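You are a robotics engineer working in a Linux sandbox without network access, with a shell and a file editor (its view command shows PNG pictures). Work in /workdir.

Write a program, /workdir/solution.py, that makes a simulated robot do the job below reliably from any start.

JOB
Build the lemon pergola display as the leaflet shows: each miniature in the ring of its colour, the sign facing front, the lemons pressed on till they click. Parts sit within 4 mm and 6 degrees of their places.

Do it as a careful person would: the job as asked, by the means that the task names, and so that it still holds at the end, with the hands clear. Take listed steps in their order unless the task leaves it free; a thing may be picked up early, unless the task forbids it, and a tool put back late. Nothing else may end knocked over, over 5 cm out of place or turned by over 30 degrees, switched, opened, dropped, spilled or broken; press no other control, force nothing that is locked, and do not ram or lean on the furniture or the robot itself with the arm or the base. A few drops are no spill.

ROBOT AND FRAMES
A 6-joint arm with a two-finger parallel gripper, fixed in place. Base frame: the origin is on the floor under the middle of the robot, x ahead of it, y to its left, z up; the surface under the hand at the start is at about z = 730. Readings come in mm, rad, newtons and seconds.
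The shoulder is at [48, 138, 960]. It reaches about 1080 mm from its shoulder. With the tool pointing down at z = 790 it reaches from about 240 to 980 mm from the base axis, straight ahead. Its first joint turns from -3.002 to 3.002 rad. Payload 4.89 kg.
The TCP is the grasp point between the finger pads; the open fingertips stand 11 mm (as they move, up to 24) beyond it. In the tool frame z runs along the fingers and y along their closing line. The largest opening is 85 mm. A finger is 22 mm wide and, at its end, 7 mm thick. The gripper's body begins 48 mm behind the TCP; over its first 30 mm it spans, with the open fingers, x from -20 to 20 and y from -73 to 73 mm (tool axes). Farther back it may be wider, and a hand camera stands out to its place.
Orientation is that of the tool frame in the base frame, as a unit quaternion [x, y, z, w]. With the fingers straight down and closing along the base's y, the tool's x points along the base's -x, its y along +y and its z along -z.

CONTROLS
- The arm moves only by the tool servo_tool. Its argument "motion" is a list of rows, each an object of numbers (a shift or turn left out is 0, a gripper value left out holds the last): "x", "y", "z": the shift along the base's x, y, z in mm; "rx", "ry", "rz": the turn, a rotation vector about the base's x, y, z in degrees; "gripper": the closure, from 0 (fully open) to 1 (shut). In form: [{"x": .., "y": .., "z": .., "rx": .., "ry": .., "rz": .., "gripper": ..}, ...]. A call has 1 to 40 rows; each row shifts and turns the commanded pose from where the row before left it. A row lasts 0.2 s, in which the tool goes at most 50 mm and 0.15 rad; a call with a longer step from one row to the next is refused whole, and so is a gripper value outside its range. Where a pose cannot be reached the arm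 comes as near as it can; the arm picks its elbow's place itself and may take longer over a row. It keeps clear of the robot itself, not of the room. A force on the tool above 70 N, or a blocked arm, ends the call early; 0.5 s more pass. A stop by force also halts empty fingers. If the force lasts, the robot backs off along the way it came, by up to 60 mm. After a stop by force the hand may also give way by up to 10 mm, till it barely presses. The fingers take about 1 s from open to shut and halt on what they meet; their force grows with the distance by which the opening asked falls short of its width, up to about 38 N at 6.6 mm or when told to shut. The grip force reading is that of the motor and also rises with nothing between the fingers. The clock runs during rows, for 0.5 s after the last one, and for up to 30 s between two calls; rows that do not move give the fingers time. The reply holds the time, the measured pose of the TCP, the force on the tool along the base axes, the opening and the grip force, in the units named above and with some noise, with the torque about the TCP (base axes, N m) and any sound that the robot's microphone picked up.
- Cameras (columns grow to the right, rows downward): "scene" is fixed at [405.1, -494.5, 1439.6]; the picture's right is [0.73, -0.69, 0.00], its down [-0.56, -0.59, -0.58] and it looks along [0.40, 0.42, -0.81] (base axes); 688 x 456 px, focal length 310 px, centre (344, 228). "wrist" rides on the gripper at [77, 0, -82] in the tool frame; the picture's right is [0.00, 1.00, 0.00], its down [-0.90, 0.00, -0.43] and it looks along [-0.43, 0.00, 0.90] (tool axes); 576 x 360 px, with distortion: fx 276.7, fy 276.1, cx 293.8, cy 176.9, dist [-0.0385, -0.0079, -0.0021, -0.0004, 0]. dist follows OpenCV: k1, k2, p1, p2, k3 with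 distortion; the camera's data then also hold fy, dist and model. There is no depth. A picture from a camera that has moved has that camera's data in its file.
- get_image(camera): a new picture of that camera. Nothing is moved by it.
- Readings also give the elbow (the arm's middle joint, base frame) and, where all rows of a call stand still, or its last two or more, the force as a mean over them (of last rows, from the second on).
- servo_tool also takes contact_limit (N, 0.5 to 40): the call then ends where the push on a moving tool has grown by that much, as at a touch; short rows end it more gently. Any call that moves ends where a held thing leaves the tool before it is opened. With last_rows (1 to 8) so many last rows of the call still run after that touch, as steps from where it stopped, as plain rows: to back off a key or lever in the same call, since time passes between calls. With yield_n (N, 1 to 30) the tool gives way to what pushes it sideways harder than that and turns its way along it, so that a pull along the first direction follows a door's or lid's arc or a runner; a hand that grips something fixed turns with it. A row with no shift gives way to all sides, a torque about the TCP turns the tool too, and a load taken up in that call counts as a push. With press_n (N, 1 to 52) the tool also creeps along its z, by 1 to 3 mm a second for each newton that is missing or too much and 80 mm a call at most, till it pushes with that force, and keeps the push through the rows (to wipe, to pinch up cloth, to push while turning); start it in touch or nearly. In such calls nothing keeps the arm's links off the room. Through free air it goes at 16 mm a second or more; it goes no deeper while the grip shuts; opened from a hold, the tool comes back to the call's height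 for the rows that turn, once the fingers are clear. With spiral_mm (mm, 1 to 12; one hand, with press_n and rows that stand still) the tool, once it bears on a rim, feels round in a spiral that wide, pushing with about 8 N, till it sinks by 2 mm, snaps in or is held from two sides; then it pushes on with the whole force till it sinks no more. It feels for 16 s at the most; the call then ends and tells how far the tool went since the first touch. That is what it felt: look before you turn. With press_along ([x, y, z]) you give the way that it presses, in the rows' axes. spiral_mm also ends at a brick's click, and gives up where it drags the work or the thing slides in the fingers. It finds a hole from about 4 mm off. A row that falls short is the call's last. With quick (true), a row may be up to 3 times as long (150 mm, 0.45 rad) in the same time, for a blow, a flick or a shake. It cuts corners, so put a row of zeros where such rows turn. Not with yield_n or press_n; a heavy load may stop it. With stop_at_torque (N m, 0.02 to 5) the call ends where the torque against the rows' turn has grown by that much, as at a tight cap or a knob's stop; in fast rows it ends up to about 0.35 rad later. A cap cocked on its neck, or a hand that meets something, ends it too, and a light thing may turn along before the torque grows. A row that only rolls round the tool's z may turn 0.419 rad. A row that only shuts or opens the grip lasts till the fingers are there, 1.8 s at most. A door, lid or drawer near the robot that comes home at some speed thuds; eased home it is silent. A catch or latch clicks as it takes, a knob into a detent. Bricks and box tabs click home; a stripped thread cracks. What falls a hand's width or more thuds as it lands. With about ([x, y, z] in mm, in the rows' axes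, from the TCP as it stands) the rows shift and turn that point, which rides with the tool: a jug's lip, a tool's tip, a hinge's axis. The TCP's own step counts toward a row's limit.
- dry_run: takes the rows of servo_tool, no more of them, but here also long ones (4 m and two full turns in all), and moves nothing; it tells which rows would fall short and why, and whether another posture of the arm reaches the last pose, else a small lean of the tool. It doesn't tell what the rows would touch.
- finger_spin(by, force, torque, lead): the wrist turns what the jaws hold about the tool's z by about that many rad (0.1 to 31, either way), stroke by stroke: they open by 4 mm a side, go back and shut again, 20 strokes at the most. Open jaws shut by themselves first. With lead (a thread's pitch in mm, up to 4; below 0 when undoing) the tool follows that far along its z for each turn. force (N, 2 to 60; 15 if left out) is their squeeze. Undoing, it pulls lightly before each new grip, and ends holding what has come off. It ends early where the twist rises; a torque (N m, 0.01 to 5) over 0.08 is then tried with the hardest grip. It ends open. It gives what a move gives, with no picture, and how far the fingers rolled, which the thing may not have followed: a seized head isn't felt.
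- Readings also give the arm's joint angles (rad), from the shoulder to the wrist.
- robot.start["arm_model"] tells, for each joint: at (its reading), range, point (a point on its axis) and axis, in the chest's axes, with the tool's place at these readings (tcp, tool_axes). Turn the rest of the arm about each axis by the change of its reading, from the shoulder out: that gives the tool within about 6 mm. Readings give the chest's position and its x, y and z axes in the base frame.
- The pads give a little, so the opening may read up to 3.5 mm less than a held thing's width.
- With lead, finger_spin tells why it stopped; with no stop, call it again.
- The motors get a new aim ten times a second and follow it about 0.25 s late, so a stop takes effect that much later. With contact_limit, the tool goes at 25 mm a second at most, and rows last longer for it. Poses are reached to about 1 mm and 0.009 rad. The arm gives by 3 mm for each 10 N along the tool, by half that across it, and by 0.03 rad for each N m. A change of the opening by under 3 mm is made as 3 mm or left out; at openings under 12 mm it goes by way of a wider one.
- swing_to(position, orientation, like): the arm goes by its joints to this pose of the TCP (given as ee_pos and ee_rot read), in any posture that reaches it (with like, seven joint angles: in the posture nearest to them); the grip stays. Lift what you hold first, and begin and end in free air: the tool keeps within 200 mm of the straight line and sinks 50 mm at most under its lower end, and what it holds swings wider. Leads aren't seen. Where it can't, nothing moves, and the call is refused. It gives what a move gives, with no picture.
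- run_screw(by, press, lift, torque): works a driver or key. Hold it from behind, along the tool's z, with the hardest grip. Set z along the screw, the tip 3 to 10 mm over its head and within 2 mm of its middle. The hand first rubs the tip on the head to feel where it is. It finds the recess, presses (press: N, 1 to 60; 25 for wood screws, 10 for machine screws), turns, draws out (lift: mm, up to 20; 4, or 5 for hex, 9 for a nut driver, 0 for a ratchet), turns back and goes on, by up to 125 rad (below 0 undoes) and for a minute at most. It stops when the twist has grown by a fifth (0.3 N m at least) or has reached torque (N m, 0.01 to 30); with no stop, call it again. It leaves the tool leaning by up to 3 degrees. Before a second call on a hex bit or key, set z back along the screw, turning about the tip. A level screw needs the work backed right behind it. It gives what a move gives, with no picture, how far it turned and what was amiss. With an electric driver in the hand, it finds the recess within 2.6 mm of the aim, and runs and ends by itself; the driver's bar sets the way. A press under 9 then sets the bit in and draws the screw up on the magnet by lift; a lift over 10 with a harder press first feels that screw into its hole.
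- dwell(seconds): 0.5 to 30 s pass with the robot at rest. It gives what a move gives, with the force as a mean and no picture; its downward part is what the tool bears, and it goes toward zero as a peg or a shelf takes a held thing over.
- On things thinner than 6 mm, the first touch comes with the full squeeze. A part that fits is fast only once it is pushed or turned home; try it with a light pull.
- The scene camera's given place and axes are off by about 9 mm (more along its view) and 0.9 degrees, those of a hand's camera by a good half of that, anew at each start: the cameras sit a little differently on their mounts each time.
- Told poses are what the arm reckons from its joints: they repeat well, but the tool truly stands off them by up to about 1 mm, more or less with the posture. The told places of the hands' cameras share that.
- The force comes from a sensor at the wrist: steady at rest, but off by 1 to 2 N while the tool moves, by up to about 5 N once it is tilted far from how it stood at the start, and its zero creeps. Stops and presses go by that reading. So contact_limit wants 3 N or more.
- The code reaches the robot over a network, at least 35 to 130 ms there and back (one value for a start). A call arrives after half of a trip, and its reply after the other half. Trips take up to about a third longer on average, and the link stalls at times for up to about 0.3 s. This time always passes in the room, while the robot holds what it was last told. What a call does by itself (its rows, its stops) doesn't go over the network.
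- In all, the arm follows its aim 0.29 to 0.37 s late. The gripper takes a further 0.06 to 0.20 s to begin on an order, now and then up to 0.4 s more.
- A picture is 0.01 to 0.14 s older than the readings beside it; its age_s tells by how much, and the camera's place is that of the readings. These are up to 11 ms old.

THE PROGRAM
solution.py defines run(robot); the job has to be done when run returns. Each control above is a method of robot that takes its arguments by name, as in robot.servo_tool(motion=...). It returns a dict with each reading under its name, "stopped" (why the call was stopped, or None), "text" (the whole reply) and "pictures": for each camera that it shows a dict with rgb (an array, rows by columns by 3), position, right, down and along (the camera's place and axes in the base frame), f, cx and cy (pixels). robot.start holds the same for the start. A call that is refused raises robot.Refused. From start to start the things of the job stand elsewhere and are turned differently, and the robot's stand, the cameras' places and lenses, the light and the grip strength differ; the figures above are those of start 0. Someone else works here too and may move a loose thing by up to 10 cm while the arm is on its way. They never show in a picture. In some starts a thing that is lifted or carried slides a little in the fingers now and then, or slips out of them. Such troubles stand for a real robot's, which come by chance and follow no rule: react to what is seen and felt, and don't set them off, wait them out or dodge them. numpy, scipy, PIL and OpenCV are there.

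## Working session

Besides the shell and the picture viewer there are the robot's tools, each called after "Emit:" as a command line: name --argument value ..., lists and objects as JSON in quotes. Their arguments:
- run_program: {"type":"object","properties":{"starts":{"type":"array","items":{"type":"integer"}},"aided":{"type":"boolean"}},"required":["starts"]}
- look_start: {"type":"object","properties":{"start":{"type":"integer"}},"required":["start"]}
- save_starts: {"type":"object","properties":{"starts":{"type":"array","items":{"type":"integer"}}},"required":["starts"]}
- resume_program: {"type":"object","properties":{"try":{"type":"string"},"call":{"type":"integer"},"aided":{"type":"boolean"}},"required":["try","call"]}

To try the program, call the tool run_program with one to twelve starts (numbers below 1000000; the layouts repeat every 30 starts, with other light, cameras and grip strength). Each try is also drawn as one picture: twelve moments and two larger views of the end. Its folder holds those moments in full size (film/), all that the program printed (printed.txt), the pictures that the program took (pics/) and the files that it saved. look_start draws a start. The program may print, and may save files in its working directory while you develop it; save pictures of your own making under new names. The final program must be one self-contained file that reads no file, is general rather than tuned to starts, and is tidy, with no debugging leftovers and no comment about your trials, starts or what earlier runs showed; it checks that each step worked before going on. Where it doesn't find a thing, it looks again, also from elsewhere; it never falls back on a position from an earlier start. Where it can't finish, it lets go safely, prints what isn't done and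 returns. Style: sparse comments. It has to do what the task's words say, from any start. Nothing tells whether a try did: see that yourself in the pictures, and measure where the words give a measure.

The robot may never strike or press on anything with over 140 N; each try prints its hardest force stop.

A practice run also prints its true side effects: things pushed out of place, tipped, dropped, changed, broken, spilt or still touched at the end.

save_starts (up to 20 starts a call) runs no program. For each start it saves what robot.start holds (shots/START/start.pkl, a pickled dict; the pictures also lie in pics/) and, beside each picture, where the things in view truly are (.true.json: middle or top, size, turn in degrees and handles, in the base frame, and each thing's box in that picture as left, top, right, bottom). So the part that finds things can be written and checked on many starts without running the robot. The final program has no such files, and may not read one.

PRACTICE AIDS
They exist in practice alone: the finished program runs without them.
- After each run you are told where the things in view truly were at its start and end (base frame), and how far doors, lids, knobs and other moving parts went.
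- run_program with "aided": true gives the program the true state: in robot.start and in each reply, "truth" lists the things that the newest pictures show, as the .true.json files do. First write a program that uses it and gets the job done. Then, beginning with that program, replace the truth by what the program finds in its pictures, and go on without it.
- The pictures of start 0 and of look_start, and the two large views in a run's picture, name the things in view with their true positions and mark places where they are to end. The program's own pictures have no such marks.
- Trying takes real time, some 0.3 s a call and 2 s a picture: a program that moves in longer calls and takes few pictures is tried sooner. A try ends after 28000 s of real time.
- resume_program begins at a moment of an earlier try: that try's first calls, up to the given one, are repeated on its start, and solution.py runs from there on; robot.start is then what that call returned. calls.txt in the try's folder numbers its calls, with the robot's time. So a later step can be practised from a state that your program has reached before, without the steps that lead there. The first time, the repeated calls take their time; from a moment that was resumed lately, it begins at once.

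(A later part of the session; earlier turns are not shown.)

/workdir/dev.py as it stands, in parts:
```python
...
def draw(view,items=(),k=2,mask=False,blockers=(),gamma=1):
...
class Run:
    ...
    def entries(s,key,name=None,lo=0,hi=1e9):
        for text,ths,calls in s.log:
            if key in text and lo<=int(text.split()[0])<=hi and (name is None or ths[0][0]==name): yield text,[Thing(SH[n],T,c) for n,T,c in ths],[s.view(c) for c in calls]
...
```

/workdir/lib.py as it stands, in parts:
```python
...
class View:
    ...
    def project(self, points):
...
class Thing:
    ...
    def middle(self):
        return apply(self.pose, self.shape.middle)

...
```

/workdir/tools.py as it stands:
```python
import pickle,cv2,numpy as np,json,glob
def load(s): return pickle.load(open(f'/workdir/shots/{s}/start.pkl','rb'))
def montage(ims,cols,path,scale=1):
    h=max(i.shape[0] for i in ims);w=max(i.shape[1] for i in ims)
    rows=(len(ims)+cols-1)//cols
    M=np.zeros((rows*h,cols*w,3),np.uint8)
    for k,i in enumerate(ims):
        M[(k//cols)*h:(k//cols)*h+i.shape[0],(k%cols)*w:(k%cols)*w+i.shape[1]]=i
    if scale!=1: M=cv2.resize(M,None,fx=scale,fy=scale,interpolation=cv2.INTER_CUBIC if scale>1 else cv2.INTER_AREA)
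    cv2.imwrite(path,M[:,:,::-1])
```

View /workdir/tmp/a.png

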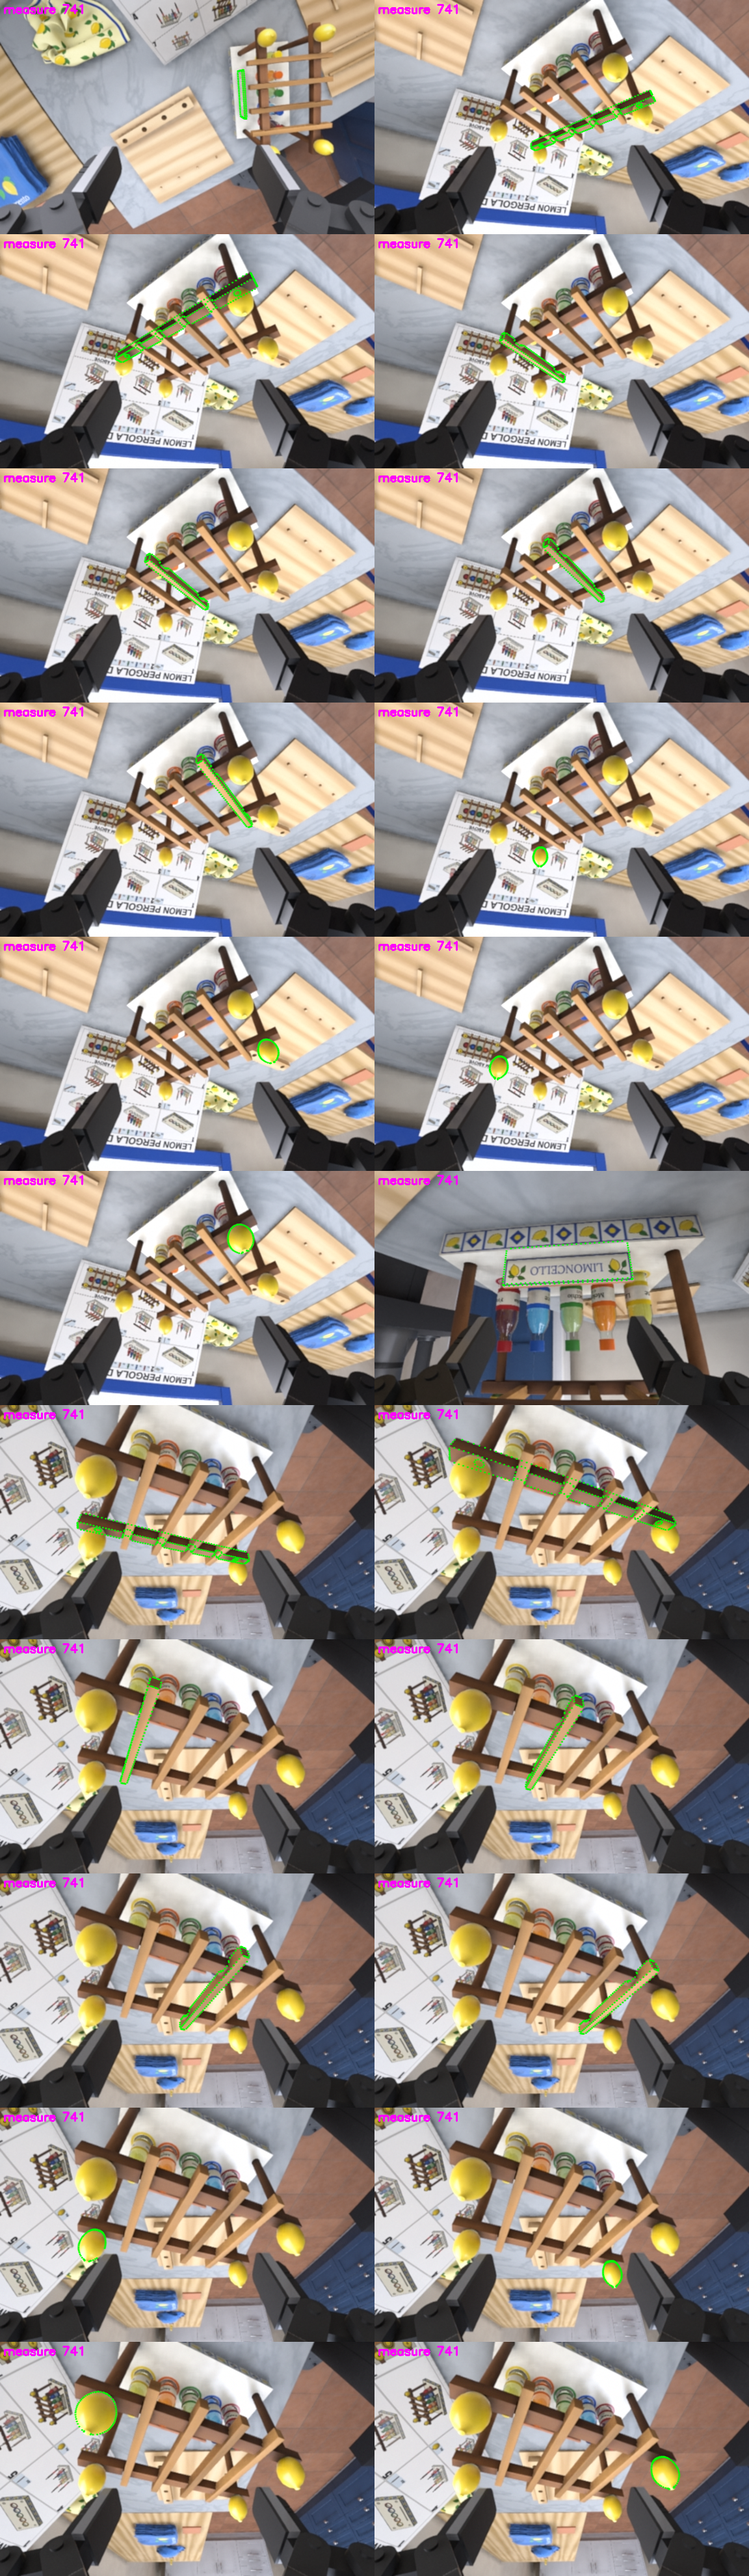

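```bash
cd /workdir && cat dev.py | head -70; cat > t83.py <<'E'
from dev import *
r=Run('068_start85');tiles=[]
for text,ths,vs in r.entries('measure sign',None,737,741):
    for v in vs:
        t=ths[0]
        im=draw(v,[(t.shape,t.pose)],4)
        c=v.project(t.middle[None])[0] if hasattr(v,'project') else None
        x,y=(np.array(c[:2])*4).astype(int)
        im=np.pad(im,((400,400),(500,500),(0,0)))[y+200:y+600,x:x+1000]
        tiles.append(cv2.resize(im,None,fx=.7,fy=.7))
if len(tiles)%2: tiles.append(tiles[0]*0)
cv2.imwrite('tmp/a.png',np.vstack([np.hstack(tiles[i:i+2]) for i in range(0,len(tiles),2)])[...,::-1])
E
python3 t83.py
```

```text
import glob,pickle,json,time
from tools import montage,load
LIB=''.join(open(f).read() for f in sorted(glob.glob('/workdir/src/[a-y]_*.py')))
open('/workdir/lib.py','w').write(LIB)
from lib import *
np.set_printoptions(suppress=True,precision=2,linewidth=200)
def oldviews(run,mount):
    out=[]
    for s in pickle.load(open(f'/workdir/runs/{run}/shots.pkl','rb')):
        if 'wrist' not in s['pictures']: continue
        r=s['state'];T=placed(twist(np.r_[0,0,0,Rotation.from_quat(r['ee_rot']).as_rotvec()]),r['ee_pos'])
        out.append(View(s['pictures']['wrist'],T,r['gripper_width'],mount,220.))
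    return out
def draw(view,items=(),k=2,mask=False,blockers=(),gamma=1):
    im=cv2.resize((255*(view.rgb/255.)**gamma).astype(np.uint8),None,fx=k,fy=k,interpolation=cv2.INTER_CUBIC)
    if mask:
        m=cv2.resize(view.free,None,fx=k,fy=k)>.5
        im[m!=ndimage.binary_erosion(m,border_value=1)]=(255,0,255)
    cols=[(0,255,0),(255,0,255),(0,255,255),(255,0,0),(0,0,255),(255,255,0)]
    for i,(sh,T) in enumerate(items):
        P,_=outline_in(view,sh,T,blockers)
        for u in view.project(apply(T,P)): cv2.circle(im,tuple(int(round(c*16)) for c in (u+.5)*k-.5),12 if k<3 else 18,cols[i%6],-1,cv2.LINE_AA,4)
    return im
def crop(view,items,pt,size=100,k=4,**kw):
    im=draw(view,items,k,**kw);u=((view.project(np.array(pt,float))+.5)*k).astype(int);s=size*k//2
    im=np.pad(im,((s+400,s+400),(s+400,s+400),(0,0)));u=np.clip(u,-400,[576*k+400,360*k+400])+400
    return im[u[1]:u[1]+2*s,u[0]:u[0]+2*s]
def survey(s,run='006'):
    S=pickle.load(open(f'/workdir/runs/{run}_start{s}/shots.pkl','rb'))
    M,P=pickle.load(open(f'/workdir/runs/{run}_start{s}/cal.pkl','rb'))
    vs=oldviews(f'{run}_start{s}',M)
    w=np.median(sample(vs[1].rgb,vs[1].project(apply(P,np.array([[[x,y,0] for x in range(-80,81,10) for y in (-35,45,60)]]))))[0],0)
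    for v in vs: v.adjust(M,w)
    truth={}
    for x in S:
        for t in x.get('truth',[]): truth[(t['name'],tuple(t['centre']))]=t
    return vs,P,list(truth.values())
def rect(v,T,w,h,res,step=10,gamma=.8):
    x,y=np.meshgrid(np.arange(-w,w,res),np.arange(h,-h,-res))
    im=sample(v.rgb,v.project(apply(T,np.stack([x,y,0*x],-1))),cv2.INTER_CUBIC);im=(255*(im/255.)**gamma).astype(np.uint8);o=im.copy()
    for x in np.arange(-(w//step)*step,w,step): cv2.line(o,(int(round((x+w)/res)),0),(int(round((x+w)/res)),im.shape[0]),(255,0,255) if x%(5*step)==0 else (0,255,255),1)
    for y in np.arange(-(h//step)*step,h,step): cv2.line(o,(0,int(round((h-y)/res))),(im.shape[1],int(round((h-y)/res))),(255,0,255) if y%(5*step)==0 else (0,255,255),1)
    return cv2.addWeighted(im,.7,o,.3,0)
SH={s.name:s for s in (PLINTH,BEAM,RAFTER,SIGN,BOTTLE,POST,LEMON,TABLE,LEAFLET,RACK_TRAY,RAIL_TRAY,DISPLAY)}
def things(s): return [Thing(SH[n],T,c) for n,T,c in pickle.load(open(f'/workdir/tmp/F{s}.pkl','rb'))]
import lib as _lib
def _note(*a,**k): pass
_lib.note=_note
class Run:
    def __init__(s,name):
        s.dir=(glob.glob(f'/workdir/runs/{name}*')or[name])[0];s.d=pickle.load(open(s.dir+'/dump.pkl','rb'));s.log=s.d['log'];s.cache={}
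    def view(s,c):
        if c not in s.cache:
            p,T,w=s.d['shots'][c];f=sorted(glob.glob(f'{s.dir}/pics/*_wrist.png'),key=lambda f:int(f.split('/')[-1].split('_')[0]))
            ks=sorted(s.d['shots']);im=cv2.imread(f[len(f)-len(ks)+ks.index(c)]) if f else np.full((360,576,3),128,np.uint8)
            s.cache[c]=View(dict(p,rgb=np.ascontiguousarray(im[...,::-1])),T,w,s.d['mount'],s.d['white']);s.cache[c].call=c
        return s.cache[c]
    def entries(s,key,name=None,lo=0,hi=1e9):
        for text,ths,calls in s.log:
            if key in text and lo<=int(text.split()[0])<=hi and (name is None or ths[0][0]==name): yield text,[Thing(SH[n],T,c) for n,T,c in ths],[s.view(c) for c in calls]
    def builder(s,call):
        c=s.d['ck'][call];b=Builder.__new__(Builder);b.arm=Arm.__new__(Arm);b.arm.kin=Kinematics.__new__(Kinematics);b.arm.kin.__dict__.update(c['model'])
        u=lambda t:t and Thing(SH[t[0]],t[1],t[2])
        b.fixtures=tuple(map(u,c['fixtures']));b.loose=list(map(u,c['loose']));b.plinth=u(c['plinth']);b.sites=sites_in_order(c['colours'])
        for x,p in zip(b.sites,c['parts']): x.part=u(p)
        b.arm.aim=b.arm.pose=c['aim'];b.arm.opening=85;b.held=None;b.failed=Counter();b.misses=[];b.snags=[];b.view=s.view(max(k for k in s.d['shots'] if k<=call+1));return b
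```

View /workdir/tmp/a.png

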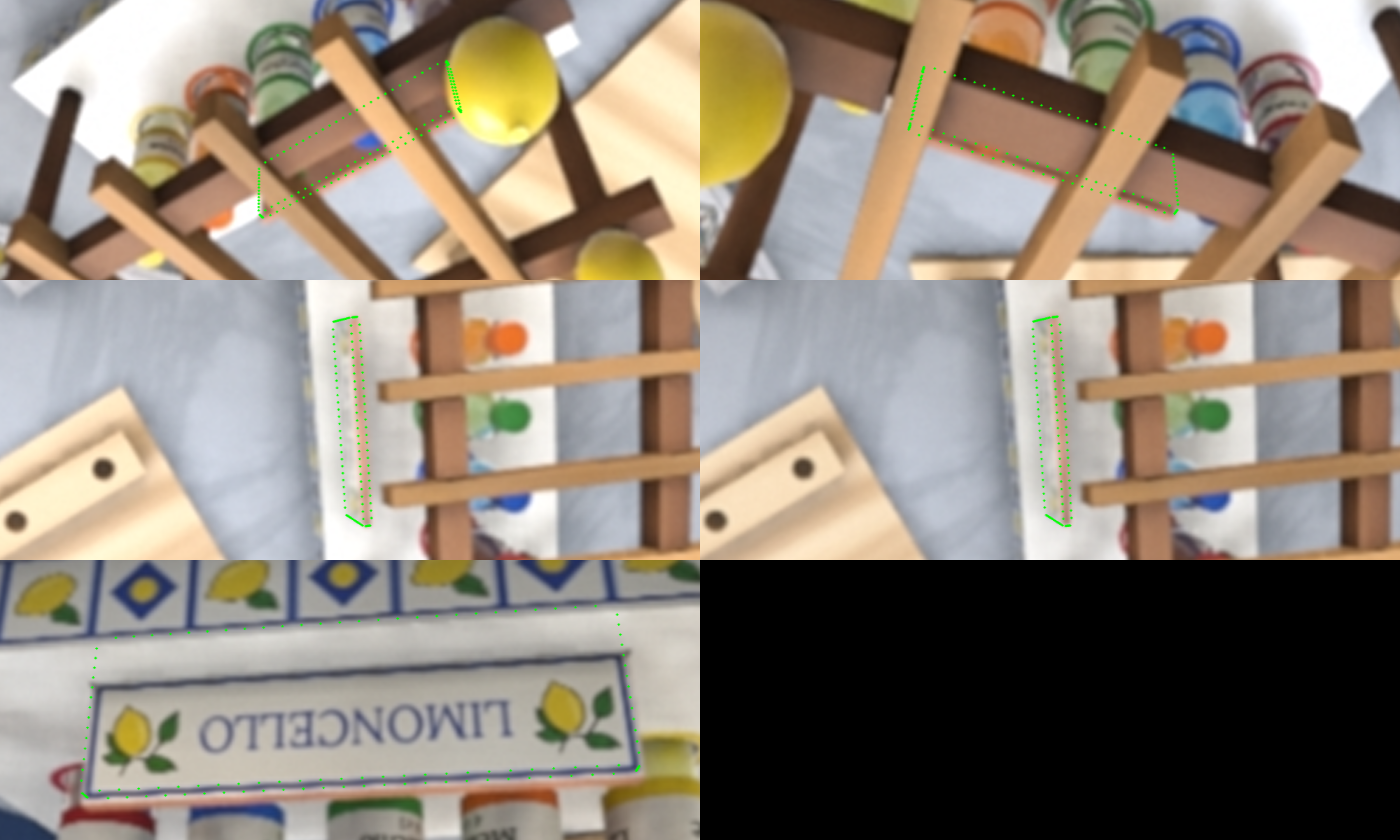

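```bash
cd /workdir && cat src/a_base.py src/b_shapes.py src/c_view.py
```

```text
"""Builds the lemon pergola display: miniatures, sign, posts, beams, rafters, lemons.

Parts are found by fitting their outlines to the hand camera's pictures. Lengths are in mm,
angles in degrees unless they are joint angles, and poses are 4 x 4 matrices.
"""
import copy
from collections import Counter
from contextlib import suppress
from functools import cached_property, lru_cache
from itertools import chain, islice, product

import cv2
import numpy as np
from scipy import ndimage
from scipy.interpolate import PchipInterpolator
from scipy.optimize import least_squares, linear_sum_assignment
from scipy.spatial.transform import Rotation

X, Y, Z = np.eye(3)
inv, norm = np.linalg.inv, np.linalg.norm


class Trouble(Exception):
    """A step did not work out."""


# ---------------------------------------------------------------- geometry

def shift(x=0.0, y=0.0, z=0.0):
    T = np.eye(4)
    T[:3, 3] = x, y, z
    return T


def twist(v):
    T = shift(*v[:3])
    T[:3, :3] = cv2.Rodrigues(np.array(v[3:6], float))[0]
    return T


def turn(axis, degrees):
    return twist(np.r_[0, 0, 0, np.radians(degrees) * np.asarray(axis)])


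def rotvec(T):
    return Rotation.from_matrix(T[:3, :3]).as_rotvec()


def placed(T, point):
    T = T.copy()
    T[:3, 3] = point
    return T


def apply(T, points):
    return np.asarray(points, float) @ T[:3, :3].T + T[:3, 3]


def unit(v):
    return v / np.maximum(norm(v, axis=-1, keepdims=True), 1e-9)


def heading(v):
    return np.degrees(np.arctan2(v[1], v[0]))


def angle(a, b):
    return np.degrees(np.arccos(np.clip(unit(a) @ unit(b), -1, 1)))


def swing(a, b):
    """The smallest turn that takes direction a to b."""
    return turn(unit(np.cross(a, b)), angle(a, b))


def downward(yaw=0.0, pitch=0.0):
    """The tool pointing down, its camera looking towards yaw, its fingers pitched that way."""
    return turn(Z, yaw) @ turn(Y, 180 - pitch)


def box(x0, x1, y0, y1, z0, z1):
    return shift((x0 + x1) / 2, (y0 + y1) / 2, (z0 + z1) / 2), np.abs([x1 - x0, y1 - y0, z1 - z0]) / 2


def moved(T, boxes):
    return [(T @ B, half) for B, half in boxes]


def local(boxes, points):
    frames = np.array([B for B, _ in boxes])
    return (points[None] - frames[:, None, :3, 3]) @ frames[:, :3, :3], np.array([h for _, h in boxes])[:, None]


def distance_table(boxes, points):
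    inside, half = local(boxes, points)
    out = np.abs(inside) - half
    return norm(np.maximum(out, 0), axis=2) + np.minimum(out.max(2), 0)


def distances(boxes, points):
    """Signed distance of each point from the nearest box."""
    return distance_table(boxes, points).min(0) if boxes else np.full(len(points), np.inf)


def boxes_near(boxes, centre, radius):
    return [b for b, d in zip(boxes, distance_table(boxes, centre[None])) if d < radius] if boxes else []


def gap(boxes, points, horizon=40.0):
    """The least distance between a cloud of points and the boxes, up to the horizon."""
    centre = points.mean(0)
    near = boxes_near(boxes, centre, norm(points - centre, axis=1).max() + horizon)
    return min(horizon, distances(near, points).min())


def hidden(boxes, points, eye, grow=0.0):
    """Which points a box hides from the eye."""
    if not boxes:
        return np.zeros(len(points), bool)
    inside, half = local(boxes, np.vstack([points, eye]))
    start, ray = inside[:, :-1], inside[:, -1:] - inside[:, :-1] + 1e-9
    a, b = (-half - grow - start) / ray, (half + grow - start) / ray
    return (np.maximum(np.minimum(a, b).max(2), 0) < np.minimum(np.maximum(a, b).min(2), 1)).any(0)


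def skin(boxes, step):
    """Points all over the faces of the boxes."""
    clouds = []
    for B, half in boxes:
        grid = np.stack(np.meshgrid(*[np.linspace(-h, h, int(2 * h / step) + 2) for h in half]), -1).reshape(-1, 3)
        clouds.append(apply(B, grid[(np.abs(grid) > half - 1e-6).any(1)]))
    return np.vstack(clouds)


def line(a, b, step=5.0):
    a, b = np.array(a, float), np.array(b, float)
    n = max(2, int(norm(b - a) / step))
    return a + np.linspace(0, 1, n + 2)[1:-1, None] * (b - a), np.tile(unit(b - a), (n, 1))


def circle(x, y, z, r, n):
    a = np.arange(n) * 2 * np.pi / n
    return np.c_[x + r * np.cos(a), y + r * np.sin(a), z + 0 * a], np.c_[-np.sin(a), np.cos(a), 0 * a]


def loop(corners, step=5.0):
    return [line(a, b, step) for a, b in zip(corners, corners[1:] + corners[:1])]


def lid(x0, x1, y0, y1, z, step):
    return loop([(x0, y0, z), (x1, y0, z), (x1, y1, z), (x0, y1, z)], step)


def joined(edges):
    return np.vstack([e[0] for e in edges]), np.vstack([e[1] for e in edges])


# ---------------------------------------------------------------- the kit

class Shape:
    """What all shapes have; the parts of the kit get the rest from describe."""

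    def __init__(self, name, boxes, points):
        self.name, self.boxes, self.skin = name, boxes, points
        self.size, self.middle = np.ptp(points, axis=0), (points.min(0) + points.max(0)) / 2

    def describe(self, tint, core, likely, wobble, flips=(), marks=()):
        """tint: its colour, which the points of core show; likely: the least merit of a true find;
        wobble: the doubt in a rough guess at its turn; flips: turns that leave it looking much the same;
        marks: what tells those apart, as (weight, colour, points, their outward directions)."""
        self.tint, self.core, self.likely, self.wobble, self.flips, self.marks = tint, core, likely, wobble, flips, marks


class Block(Shape):
    """A shape with flat faces: boxes for its body, and its edges as points with tangents."""

    def __init__(self, name, boxes, edges):
        super().__init__(name, boxes, skin(boxes, max(7, boxes[0][1].max() / 20)))
        self.points, self.tangents = joined(edges)

    def outline(self, eye):
        seen = ~hidden(self.boxes, self.points, eye, -0.05)
        return self.points[seen], self.tangents[seen]


class Turned(Shape):
    """A shape that is round about its z: its profile as (z, radius), the stretches of it
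    that have a clear outline, the spacing of points on that, and its rims."""

    def __init__(self, name, profile, flanks, pitch, rims, boxes):
        self.flanks, self.pitch = np.concatenate([np.arange(a, b, pitch / 12) for a, b in flanks]), pitch
        self.z, self.r = np.array(profile, float).T
        self.rims = joined([circle(0, 0, z, r, n) for z, r, n in rims])
        levels = np.linspace(0, self.z[-1], int(self.z[-1] / 6) + 2)
        super().__init__(name, boxes, np.vstack([circle(0, 0, z, self.radius(z), 12)[0] for z in levels]))

    def radius(self, z):
        return np.interp(z, self.z, self.r, left=0, right=0)

    def band(self, levels):
        """Points around the shape at these levels, and their outward directions."""
        points = np.vstack([circle(0, 0, z, self.radius(z), 20)[0] for z in levels])
        slope = self.radius(points[:, 2] + 0.5) - self.radius(points[:, 2] - 0.5)
        return points, unit(np.c_[unit(points[:, :2]), -slope])

    def outline(self, eye):
        z = self.flanks
        r, slope = self.radius(z), self.radius(z + 0.5) - self.radius(z - 0.5)
        cosine = (r - slope * (z - eye[2])) / max(norm(eye[:2]), 0.1)
        z, r, slope, cosine = (v[np.abs(cosine) < 1] for v in (z, r, slope, cosine))
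        spaced = np.diff(np.floor((z + np.abs(np.diff(r * cosine, prepend=0)).cumsum()) / self.pitch), prepend=-1) > 0
        z, r, slope, cosine = (np.tile(v[spaced], 2) for v in (z, r, slope, cosine))
        a = np.arctan2(eye[1], eye[0]) + np.arccos(cosine) * np.repeat([1, -1], len(z) // 2)
        flank = np.c_[r * np.cos(a), r * np.sin(a), z]
        along = unit(np.cross(np.c_[np.cos(a), np.sin(a), -slope], eye - flank))
        points, tangents = joined([(flank, along), self.rims])
        ray = points[:, None] + np.geomspace(1, 90, 20)[:, None] * unit(eye - points)[:, None]
        seen = (np.hypot(ray[..., 0], ray[..., 1]) > self.radius(ray[..., 2]) - 0.15).all(1)
        return points[seen], tangents[seen]


def curve(profile):
    z, r = np.array(profile, float).T
    fine = np.linspace(z[0], z[-1], 90)
    return np.c_[fine, PchipInterpolator(z, r)(fine)]


def notched_bar(name, length, width, height, notches, gap, depth, side, extra=()):
    """A bar along x with notches in its top (side 1) or its bottom (side -1)."""
    x, y, top = length / 2, width / 2, side * height / 2
    floor = top - side * depth
    cuts = [-x] + [n + s * gap / 2 for n in notches for s in (-1, 1)] + [x]
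    boxes = [box(-x, x, -y, y, -top, floor)]
    edges = loop([(-x, -y, -top), (x, -y, -top), (x, y, -top), (-x, y, -top)]) + list(extra)
    for a, b in zip(cuts[::2], cuts[1::2]):
        boxes.append(box(a, b, -y, y, -top, top))
        edges += loop([(a, -y, top), (b, -y, top), (b, y, top), (a, y, top)], 4)
    edges += [line((e, -y, z), (e, y, z), 2) for e in (-x, x) for z in (-top, top)]
    for s in (-y, y):
        edges += [line((e, s, -top), (e, s, top), 4) for e in (-x, x)]
        for a, b in zip(cuts[1:-1:2], cuts[2::2]):
            edges += [line((a, s, top), (a, s, floor)), line((a, s, floor), (b, s, floor)),
                      line((b, s, floor), (b, s, top))]
    return Block(name, boxes, edges)


TABLE_Z, PLINTH_HEIGHT, TRAY_HEIGHT = 730.0, 28.0, 8.0
RINGS = [(x, 5.0) for x in (-86, -43, 0, 43, 86)]
HOLES = [(x, y) for y in (-55.0, 55.0) for x in (-110.0, 110.0)]
NOTCHES = (-72.0, -24.0, 24.0, 72.0)
SLOT_Y = -60.0

# The plinth's frame lies in the middle of its top; its front is towards -y.
PLINTH = Block("plinth", [box(-130, 130, -80, 80, -PLINTH_HEIGHT, 0)],
               loop([(-130.1, -80.1, 0), (130.1, -80.1, 0), (130.1, 80.1, 0), (-130.1, 80.1, 0)], 9)
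               + loop([(-65.7, -63, 0), (65.7, -63, 0), (65.7, -57, 0), (-65.7, -57, 0)], 7)
               + [circle(x, y, 0, 20.6, 24) for x, y in RINGS] + [circle(x, y, 0, 7.15, 16) for x, y in HOLES])
DISPLAY = Block("display", [box(-135, 135, -85, 85, 0, 195)], lid(-135, 135, -85, 85, 195, 30))
BEAM = notched_bar("beam", 269.6, 15.6, 15.6, NOTCHES, 11.0, 6.0, 1,
                   [circle(x, 0, z, 4.1, 10) for x in (-110, 110) for z in (-7.8, 7.8)])
RAFTER = notched_bar("rafter", 169.6, 9.85, 15.6, (-55, 55), 17.0, 6.0, -1)
# The sign stands on its frame's origin; its face is towards -y.
SIGN = Block("sign", [box(-65, 65, -2.6, 2.6, 0, 42)],
             [line((-65, y, z), (65, y, z), 5) for y in (-2.6, 2.6) for z in (0, 42)]
             + [line((x, y, 0), (x, y, 42), 3) for x in (-65, 65) for y in (-2.6, 2.6)]
             + [line((x, -2, z), (x, 2, z), 0.6) for x in (-65, 65) for z in (0, 42)])
BOTTLE = Turned("miniature",
                [(0, 14.9), (15.9, 14.9), (16, 15.2), (49, 15.2), (49.1, 14.9), (60, 14.5), (68, 13), (76, 9.7),
                 (81, 7.6), (88.4, 7.5), (88.5, 8.85), (102, 8.85)],
                [(18, 48), (90, 101)], 2.5,
                [(0.5, 14.7, 28), (16, 15.2, 28), (22.5, 15.2, 28), (42.5, 15.2, 28), (49, 15.2, 28), (88.5, 8.85, 20), (102, 8.85, 24)],
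                [box(-14, 14, -14, 14, 0, 74), box(-8.8, 8.8, -8.8, 8.8, 74, 102)])
POST = Turned("post", [(0, 6.75), (156.8, 6.75), (156.9, 3.7), (184, 3.7), (186, 2.2)],
              [(3, 154), (159, 183)], 4.0,
              [(0, 6.75, 20), (156.8, 6.75, 24), (186, 2.2, 8)],
              [box(-6.7, 6.7, -6.7, 6.7, 0, 156), box(-3.7, 3.7, -3.7, 3.7, 156, 186)])
PIN = Turned("pin", [(156.9, 3.7), (184, 3.7), (186, 2.2)], [(161, 185)], 2.0, [(186, 2.2, 8)], [])
# A lemon's frame lies in the mouth of its socket.
LEMON = Turned("lemon",
               curve([(0, 7.7), (3, 10), (8, 12.5), (14, 14.3), (20, 14.9), (26, 14), (32, 11.2), (37, 7.3), (40, 3.5),
                      (41, 2.7), (43.3, 2.2), (44.2, 0.8)]),
               [(1, 43)], 2.0, [(0, 7.7, 24), (3, 10, 28), (0, 4, 12)],
               [box(-13.5, 13.5, -13.5, 13.5, 5, 33), box(-7, 7, -7, 7, 0, 42)])

BOTTLE.describe(None, circle(0, 0, 93, 6, 8)[0], 0.33, (0.004, 0.004, 0))
POST.describe("brown", line((0, 0, 30), (0, 0, 150))[0], 0.45, (0.06, 0.06, 0), [shift(z=-29.2) @ turn(Y, 180)],
              [(0.15, "pine", line((0, 0, 161), (0, 0, 184), 3)[0])])
LEMON.describe("yellow", np.vstack([circle(0, 0, z, r, 8)[0] for z, r in ((12, 10), (20, 12), (28, 10), (35, 5))]),
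               0.34, (0.08, 0.08, 0), [turn(Y, 180)],
               [(0.2, "green", *LEMON.band([2.2])), (-0.9, "green", *LEMON.band([34, 37, 39]))])
SIGN_BACK = "clay", np.vstack([line((-55, 2.6, z), (55, 2.6, z))[0] for z in (14, 28)]), Y
PRINTED_LEMONS = "yellow", np.array([(x, -2.6, z) for x in (-48, 54) for z in (21, 23.5, 26)]), -Y
PRINTED_LEAVES = "green", np.array([(x + dx, -2.6, z) for x in (-48, 54) for dx, z in ((-8, 32), (-9.5, 23), (4, 30))]), -Y
SIGN.describe("clay", line((-50, 0, 42), (50, 0, 42))[0], 0.3, (0.03, 0.02, 0.02), [turn(Z, 180)],
              [(0.1, *SIGN_BACK), (0.1, "pale", line((-50, -2.6, 28), (50, -2.6, 28))[0], -Y), (0.2, *PRINTED_LEAVES)])
BEAM.describe("brown", line(-130 * X, 130 * X)[0], 0.35, (0.15, 0.05, 0.04), [turn(X, a) for a in (90, 180, 270)])
RAFTER.describe("oak", line(-80 * X, 80 * X)[0], 0.42, (0.1, 0.07, 0.05), [turn(X, 180)])


def tray(name, width, depth, fittings):
    """A board on the table, with fittings given as (x0, x1, y0, y1, top)."""
    solids = [(-width / 2, width / 2, -depth / 2, depth / 2, TRAY_HEIGHT)] + fittings
    return Block(name, [box(*s[:4], 0, s[4]) for s in solids], [edge for s in solids for edge in lid(*s, 14)])


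PEGS = [(x, -91.0) for x in (-102, -34, 34, 102)]
IN_HOLDER = [shift(105, -55, TRAY_HEIGHT + 5) @ turn(Z, -90) @ turn(X, lean) @ shift(z=-5) for lean in (0, -5, 5)]
ON_END = [shift(0, SLOT_Y, -5) @ turn(X, lean) @ shift(z=60) @ turn(Z, yaw) @ turn(Y, end) @ shift(*-SIGN.middle)
          for lean, yaw, end in product((0, -7, 7), (0, 180), (90, -90))]
RACK_TRAY = tray("tray with the rack", 280, 280, [(-124, 124, 84, 116, 28)]
                 + [(x - 3, x + 3, y - 3, y + 3, 17) for x, y in PEGS])
RAIL_TRAY = tray("tray with the rails", 290, 310,
                 [(-135, 55, y - 4, y + 4, 16) for y in (-25.5, -86)] + [(x - 4, x + 4, 72, 150, 16) for x in (-48, 48)]
                 + [(92, 101.8, -128, 18, 20), (108.2, 118, -128, 18, 20)])
# The table's frame lies in the middle of its front edge. Walls stand to its right and behind it,
# a door stands out from the right wall, and another table adjoins it on the left.
TABLE = Block("table", [box(0, 780, -600, 600, -60, 0)], lid(0, 780, -600, 600, 0, 30))
ROOM = [box(-1200, 900, -800, -595, -800, 1400), box(740, 900, -800, 1400, -800, 1400),
        box(-1200, -98, -800, -480, -800, 1400), box(0, 780, 600, 1400, -60, 60)]
# The robot's stand and foot, counted from its shoulder.
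STAND = [box(-400, 130, -200, 200, -960, -162), box(-80, 80, -80, 80, -162, 0)]
SLANT = shift(z=5) @ turn(X, -30)
LEAFLET = Block("leaflet", moved(SLANT, [box(-210, 210, 0, 10, 0, 305)]) + [box(-210, 210, 10, 170, 0, 10)],
                [line(*apply(SLANT, ends), 12) for ends in ([(-210, 0, 0), (210, 0, 0)], [(-210, 0, 0), (-210, 0, 200)],
                                                            [(210, 0, 0), (210, 0, 200)])])


# ---------------------------------------------------------------- the hand

CAMERA_AT = np.array([77.0, 0.0, -82.0])


def fingertip(opening):
    """How far the fingertips stand beyond the TCP."""
    return np.sqrt(56.8 ** 2 - (opening / 2 - 5.4) ** 2) - 32.0


@lru_cache(maxsize=None)
def hand_boxes(opening):
    """The fingers' pads and links, then the body and its camera, in the tool frame."""
    def link(a, b, half_x, half_y):
        a, b = np.r_[0, a], np.r_[0, b]
        return shift(*(a + b) / 2) @ swing(Z, b - a), np.array([half_x, half_y, norm(b - a) / 2 + 2])

    y, tip = opening / 2, fingertip(opening)
    bend = np.arcsin(37.1 / 56.8) - np.arcsin((y - 5.4) / 56.8) - 0.13
    knuckle = (30.6 + 31.8 * np.cos(bend), -83.4 + 31.8 * np.sin(bend))
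    outer, inner = (y + 25.2, tip - 51.4), (y + 7.3, tip - 44.9)
    finger = [box(-11, 11, y, y + 7, tip - 38, tip), box(-8, 8, y + 5, y + 13, tip - 45, tip - 17),
              link((y + 12, tip - 38), outer, 13.5, 7), link(outer, knuckle, 13.5, 7),
              link(inner, (12.7, -76.9), 19.5, 6.5), link(knuckle, (30.6, -83.4), 12, 7)]
    body = [box(-20, 20, -25, 25, -78, -48), box(-36, 36, -38, 38, -190, -72), box(-58, -30, -18, 18, -145, -100),
            box(30, 85, -8, 8, -130, -100),
            (shift(*CAMERA_AT) @ turn(Y, -25.5) @ shift(z=-17), np.array([18.0, 18.0, 18.0]))]
    return finger + moved(turn(Z, 180), finger) + body


@lru_cache(maxsize=None)
def hand_skin(opening):
    """Points on the pads (thicker above their tips), the links and the body, each cloud with the room that it needs."""
    boxes = hand_boxes(opening)
    pad = skin(boxes[:1], 6)
    pad[:, 1] += 6 * ((pad[:, 1] > opening / 2 + 6) & (pad[:, 2] < fingertip(opening) - 4))
    return [(np.vstack([pad, pad * [1, -1, 1]]), 0), (skin(boxes[1:6] + boxes[7:12], 11), 1.5), (skin(boxes[12:], 16), 6)]


# ---------------------------------------------------------------- pictures

# hue, its spread, range of saturation, range of brightness (the plinth's top is 1)
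TINTS = {"yellow": (54, 13, (0.42, 9), (0.3, 9)), "orange": (23, 10, (0.54, 9), (0.55, 9)),
         "green": (115, 40, (0.3, 9), (0.1, 9)), "blue": (220, 25, (0.38, 9), (0.3, 9)),
         "red": (354, 13, (0.4, 9), (0.35, 9)), "dark": (20, 18, (0.3, 9), (0.02, 0.45)),
         "brown": (19, 13, (0.3, 9), (0.02, 0.83)), "oak": (28, 11, (0.36, 9), (0.1, 1.1)),
         "pine": (33, 8, (0.24, 0.58), (0.35, 9)), "clay": (14, 12, (0.28, 9), (0.2, 9)),
         "pale": (0, 999, (-1, 0.24), (0.3, 9)), "white": (0, 999, (-1, 0.2), (0.78, 9))}
COLOURS = ("yellow", "orange", "green", "blue", "red")


class View:
    """A picture of the hand camera, with the tool's pose and the opening when it was taken."""

    def __init__(self, picture, tool, opening, mount, white):
        self.rgb = picture["rgb"]
        axes = np.array([picture["right"], picture["down"], picture["along"]]).T
        self.told = placed(twist(np.r_[0, 0, 0, Rotation.from_matrix(axes).as_rotvec()]), picture["position"])
        self.tool, self.opening = tool, opening
        self.focal = np.array([picture["f"], picture.get("fy", picture["f"])])
        self.centre = np.array([picture["cx"], picture["cy"]]) - 0.5
        self.dist = np.array(picture.get("dist", np.zeros(5)), float)
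        self.size = np.array(self.rgb.shape[1::-1])
        self.fingers = moved(tool, hand_boxes(round(opening))[:12])
        self.smooth = cv2.GaussianBlur(self.rgb.astype(np.float32), (0, 0), 0.7)
        self.smooth *= 128 / max(np.median(self.smooth), 40)
        self.twin = None
        self.adjust(mount, white)

    def adjust(self, mount, white=None):
        if white is not None:
            balanced = cv2.GaussianBlur((self.rgb / white).astype(np.float32), (0, 0), 0.7)
            self.hsv, self.log, self.tints = cv2.cvtColor(balanced, cv2.COLOR_RGB2HSV), np.log(balanced + 0.04), {}
            self.chroma = balanced @ np.float32([[-325, -160], [600, 160], [-275, 0]])
        self.pose = self.told @ mount
        self.eye = self.pose[:3, 3]

    def moved_to(self, tool):
        """The same camera at another pose of the tool, to tell what it would see."""
        other = copy.copy(self)
        other.pose = tool @ inv(self.tool) @ self.pose
        other.eye, other.fingers = other.pose[:3, 3], moved(tool, hand_boxes(85)[:12])
        return other

    def project(self, points):
        c = (points - self.eye) @ self.pose[:3, :3]
        depth = np.maximum(c[..., 2], 1.0)
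        x, y = c[..., 0] / depth, c[..., 1] / depth
        r = np.minimum(x * x + y * y, 2.5)
        k1, k2, p1, p2, k3 = self.dist
        gain = 1 + r * (k1 + r * (k2 + r * k3))
        bent = np.stack([x * gain + 2 * p1 * x * y + p2 * (r + 2 * x * x),
                         y * gain + 2 * p2 * x * y + p1 * (r + 2 * y * y)], -1)
        return bent * self.focal + self.centre

    def rays(self, pixels):
        flat = (np.asarray(pixels, float).reshape(-1, 1, 2) - self.centre) / self.focal
        return np.c_[cv2.undistortPoints(flat, np.eye(3), self.dist)[:, 0], np.ones(len(flat))] @ self.pose[:3, :3].T

    def on_plane(self, pixels, z):
        rays = self.rays(pixels)
        return self.eye + rays * ((z - self.eye[2]) / np.minimum(rays[:, 2], -0.05))[:, None]

    def inside(self, pixels, margin=4):
        return ((pixels > margin) & (pixels < self.size - 1 - margin)).all(-1)

    def sees(self, points, blockers=()):
        return self.inside(self.project(points)) & ~hidden(self.fingers + list(blockers), points, self.eye, 1.0)

    @cached_property
    def free(self):
        """1 where the picture shows the room, 0 where it shows the fingers."""
        mask = np.ones(self.size[::-1], np.float32)
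        for finger in self.fingers:
            corners = np.clip(self.project(skin([(finger[0], finger[1] + 1)], 999)), -2000, 2000)
            cv2.fillConvexPoly(mask, cv2.convexHull(corners.astype(np.int32)), 0)
        return cv2.erode(mask, np.ones((5, 5)), borderValue=0)

    def tint(self, name):
        """How well each pixel matches a named colour, from 0 to 255."""
        if name not in self.tints:
            hue, spread, saturation, value = TINTS[name]
            h, s, v = np.moveaxis(self.hsv, 2, 0)
            margins = [(spread - np.abs((h - hue + 180) % 360 - 180)) / 5, (s - saturation[0]) / 0.1,
                       (saturation[1] - s) / 0.1, (v - value[0]) / 0.06, (value[1] - v) / 0.1]
            self.tints[name] = np.uint8(255 * np.clip(np.min(margins, 0) + 0.5, 0, 1))
        return self.tints[name]

    def normals(self, points, tangents):
        pixels = self.project(points)
        along = unit(self.project(points + 0.2 * tangents) - pixels)
        return pixels, np.stack([-along[..., 1], along[..., 0]], -1)

    def contrast(self, shape, pixels, normals, reach):
        """The colour gradient across the outline, in steps of half a pixel along the normals.

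        With a twin picture, only edges count that both show at the same pixels.
        """
        steps = np.arange(-reach - 1, reach + 1.1, 0.5)
        across = pixels[:, None] + steps[:, None] * normals[:, None]
        along = normals[:, None, ::-1] * [1, -1]
        image = self.chroma if shape is LEMON else self.smooth
        colours = sum(sample(image, across + s * along, cv2.INTER_CUBIC) for s in (-1, 0, 1)) / 3
        gradient = norm(colours[:, 2:] - colours[:, :-2], axis=2)
        if self.twin:
            gradient = np.minimum(gradient, self.twin.contrast(shape, pixels, normals, reach)[1])
        return steps[1:-1], gradient

    def edges(self, shape, points, tangents, reach):
        """The picture's edge next to each outline point: pixel, normal and weight."""
        pixels, normals = self.normals(points, tangents)
        steps, g = self.contrast(shape, pixels, normals, reach)
        peaks = (g[:, 1:-1] >= g[:, :-2]) & (g[:, 1:-1] > g[:, 2:])
        merit = peaks * np.sqrt(g[:, 1:-1]) * np.exp(-0.7 * (steps[1:-1] / reach) ** 2)
        rows, best = np.arange(len(points)), merit.argmax(1) + 1
        a, b, c = g[rows, best - 1], g[rows, best], g[rows, best + 1]
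        offset = steps[best] + np.clip(0.25 * (a - c) / np.minimum(a - 2 * b + c, -1e-6), -0.5, 0.5)
        return pixels + offset[:, None] * normals, normals, peaks.any(1) * b ** 2 / (b ** 2 + 100)


def sample(image, pixels, how=cv2.INTER_LINEAR):
    pixels = np.clip(pixels, -9, 9999).astype(np.float32)
    return cv2.remap(image, pixels[..., 0], pixels[..., 1], how)


def outline_in(view, shape, T, blockers=()):
    """The outline points of a shape at T that the view shows, in the shape's frame."""
    points, tangents = shape.outline(apply(inv(T), view.eye))
    if not len(points):
        return points, tangents
    ray = unit(apply(inv(T), view.eye) - points)
    seen = view.sees(apply(T, points), blockers) & (np.abs((ray * tangents).sum(1)) < 0.97)
    return points[seen], tangents[seen]


def calibrate(views, T, mount):
    """The camera's true seat on its mount and the plinth's pose, from views of the plinth."""
    x = np.r_[mount[:3, 3], rotvec(mount), T[:3, 3], np.radians(heading(T[:, 0]))]

    def unpack(x):
        for view in views:
            view.adjust(twist(x[:6]))
        return twist(np.r_[x[6:9], 0, 0, x[9]])

    def misfit(x):
        T = unpack(x)
        errors = [((view.project(apply(T, points)) - pixels) * normals).sum(1) * weights
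                  for view, points, pixels, normals, weights in matches]
        return np.concatenate(errors + [x[:3] / 8, x[3:6] / 0.015])

    unpack(x)
    own = [fit(PLINTH, T, [view], (8, 8, 8, 0.02, 0.02, 0.05), scan=12)[0] for view in views]
    for reach in (2, 1.5, 1.5):
        matches = []
        for view, S in zip(views, own):
            points, tangents = outline_in(view, PLINTH, S)
            matches.append((view, points, *view.edges(PLINTH, apply(S, points), tangents @ S[:3, :3].T, reach)))
        if reach == 2:
            x = least_squares(misfit, x, loss="soft_l1", x_scale="jac").x
        x = least_squares(misfit, x, loss="cauchy", f_scale=0.3, x_scale="jac").x
        own = [unpack(x)] * len(views)
    return twist(x[:6]), own[0]


def support(shape, T, views, blockers=()):
    """The share of the visible outline that lies on an edge of the pictures, and its number of points."""
    hits = []
    for view in views:
        points, tangents = outline_in(view, shape, T, blockers)
        if len(points):
            found, _, weights = view.edges(shape, apply(T, points), tangents @ T[:3, :3].T, 2)
            hits.append(weights * np.exp(-((found - view.project(apply(T, points))) ** 2).sum(1) / 1.5))
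    hits = np.concatenate(hits + [np.zeros(0)])
    return hits.sum() / (len(hits) + 3), len(hits)


def tinted(views, T, blockers, name, points, outward=None):
    """The share of a thing's points that show a colour, of those that face the cameras."""
    points, values = apply(T, points), [np.zeros(0)]
    for view in views:
        seen = view.sees(points, blockers)
        if outward is not None:
            seen &= (unit(view.eye - points) @ T[:3, :3] * outward).sum(1) > 0.1
        values.append(sample(view.tint(name), view.project(points)[None])[0][seen])
    values = np.concatenate(values)
    return values.mean() / 255 if len(values) else 0.0


def motion_of(view, points, centre, normals):
    """How far each point's picture moves along its normal for a small shift and turn about the centre."""
    pixels = view.project(points)
    by_shift = np.stack([((view.project(points + 0.1 * e) - pixels) * normals).sum(1) for e in (X, Y, Z)], 1) / 0.1
    return np.c_[by_shift, np.cross(points - centre, by_shift)]


def fit(shape, T, views, slack, scan=0.0, blockers=(), frame=None):
    """Moves a shape from T onto the pictures' edges; gives the pose and its support.

    slack is the doubt in T as three shifts and three turns (rad) in the given frame, by default
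    the base's axes at the shape's origin. With scan, so many mm around T are searched first.
    """
    F = shift(*T[:3, 3]) if frame is None else frame
    axes, slack = F[:3, :3], np.maximum(slack, 1e-5)
    to_base = np.kron(np.eye(2), axes)
    state = np.zeros(6)

    def pose():
        return F @ twist(state) @ inv(F) @ T

    def outlines():
        S = pose()
        for view in views:
            points, tangents = outline_in(view, shape, S, blockers)
            if len(points):
                yield view, apply(S, points), tangents @ S[:3, :3].T

    if scan:
        steps, tables = [], []
        for view, points, tangents in outlines():
            pixels, normals = view.normals(points, tangents)
            steps.append(motion_of(view, points, F[:3, 3], normals) @ to_base)
            g = view.contrast(shape, pixels, normals, 40)[1]
            g = ndimage.maximum_filter1d(g / (g + 15), 3, axis=1)
            tables.append(g - ndimage.uniform_filter1d(g, 21, axis=1))
        if steps:
            steps, tables = np.vstack(steps), np.vstack(tables)
            rows, rng = np.arange(len(steps)), np.random.default_rng(0)
            spread = slack * scan / slack[:3].max()
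            pool = np.zeros((1, 6))
            for width, count in ((1, 4000), (0.3, 1500), (0.1, 800)):
                trials = pool[rng.integers(len(pool), size=count)] + rng.uniform(-1, 1, (count, 6)) * spread * width
                pool = np.vstack([pool, trials])
                cells = np.clip(np.rint(2 * pool @ steps.T + 81), 0, tables.shape[1] - 1).astype(int)
                merit = tables[rows, cells].mean(1) - 0.002 * ((pool / spread) ** 2).sum(1)
                pool = pool[np.argsort(-merit)[:12]]
            state = pool[0]
    for reach in (3, 2.5, 2, 1.5, 1.5):
        rows, errors, weights = [], [], []
        for view, points, tangents in outlines():
            found, normals, weight = view.edges(shape, points, tangents, reach)
            rows.append(motion_of(view, points, apply(F, state[:3]), normals) @ to_base)
            errors.append(((found - view.project(points)) * normals).sum(1))
            weights.append(weight)
        if not rows:
            return T, 0.0
        J, errors, weights = np.vstack(rows), np.concatenate(errors), np.concatenate(weights)
        step = np.zeros(6)
        for _ in range(4):
            w = weights / (1 + ((errors - J @ step) / (reach / 3)) ** 2)
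            step = np.linalg.solve(J.T @ (w[:, None] * J) + np.diag(slack ** -2.0),
                                   J.T @ (w * errors) - state / slack ** 2)
        state = state + step
    return pose(), support(shape, pose(), views, blockers)[0]
```

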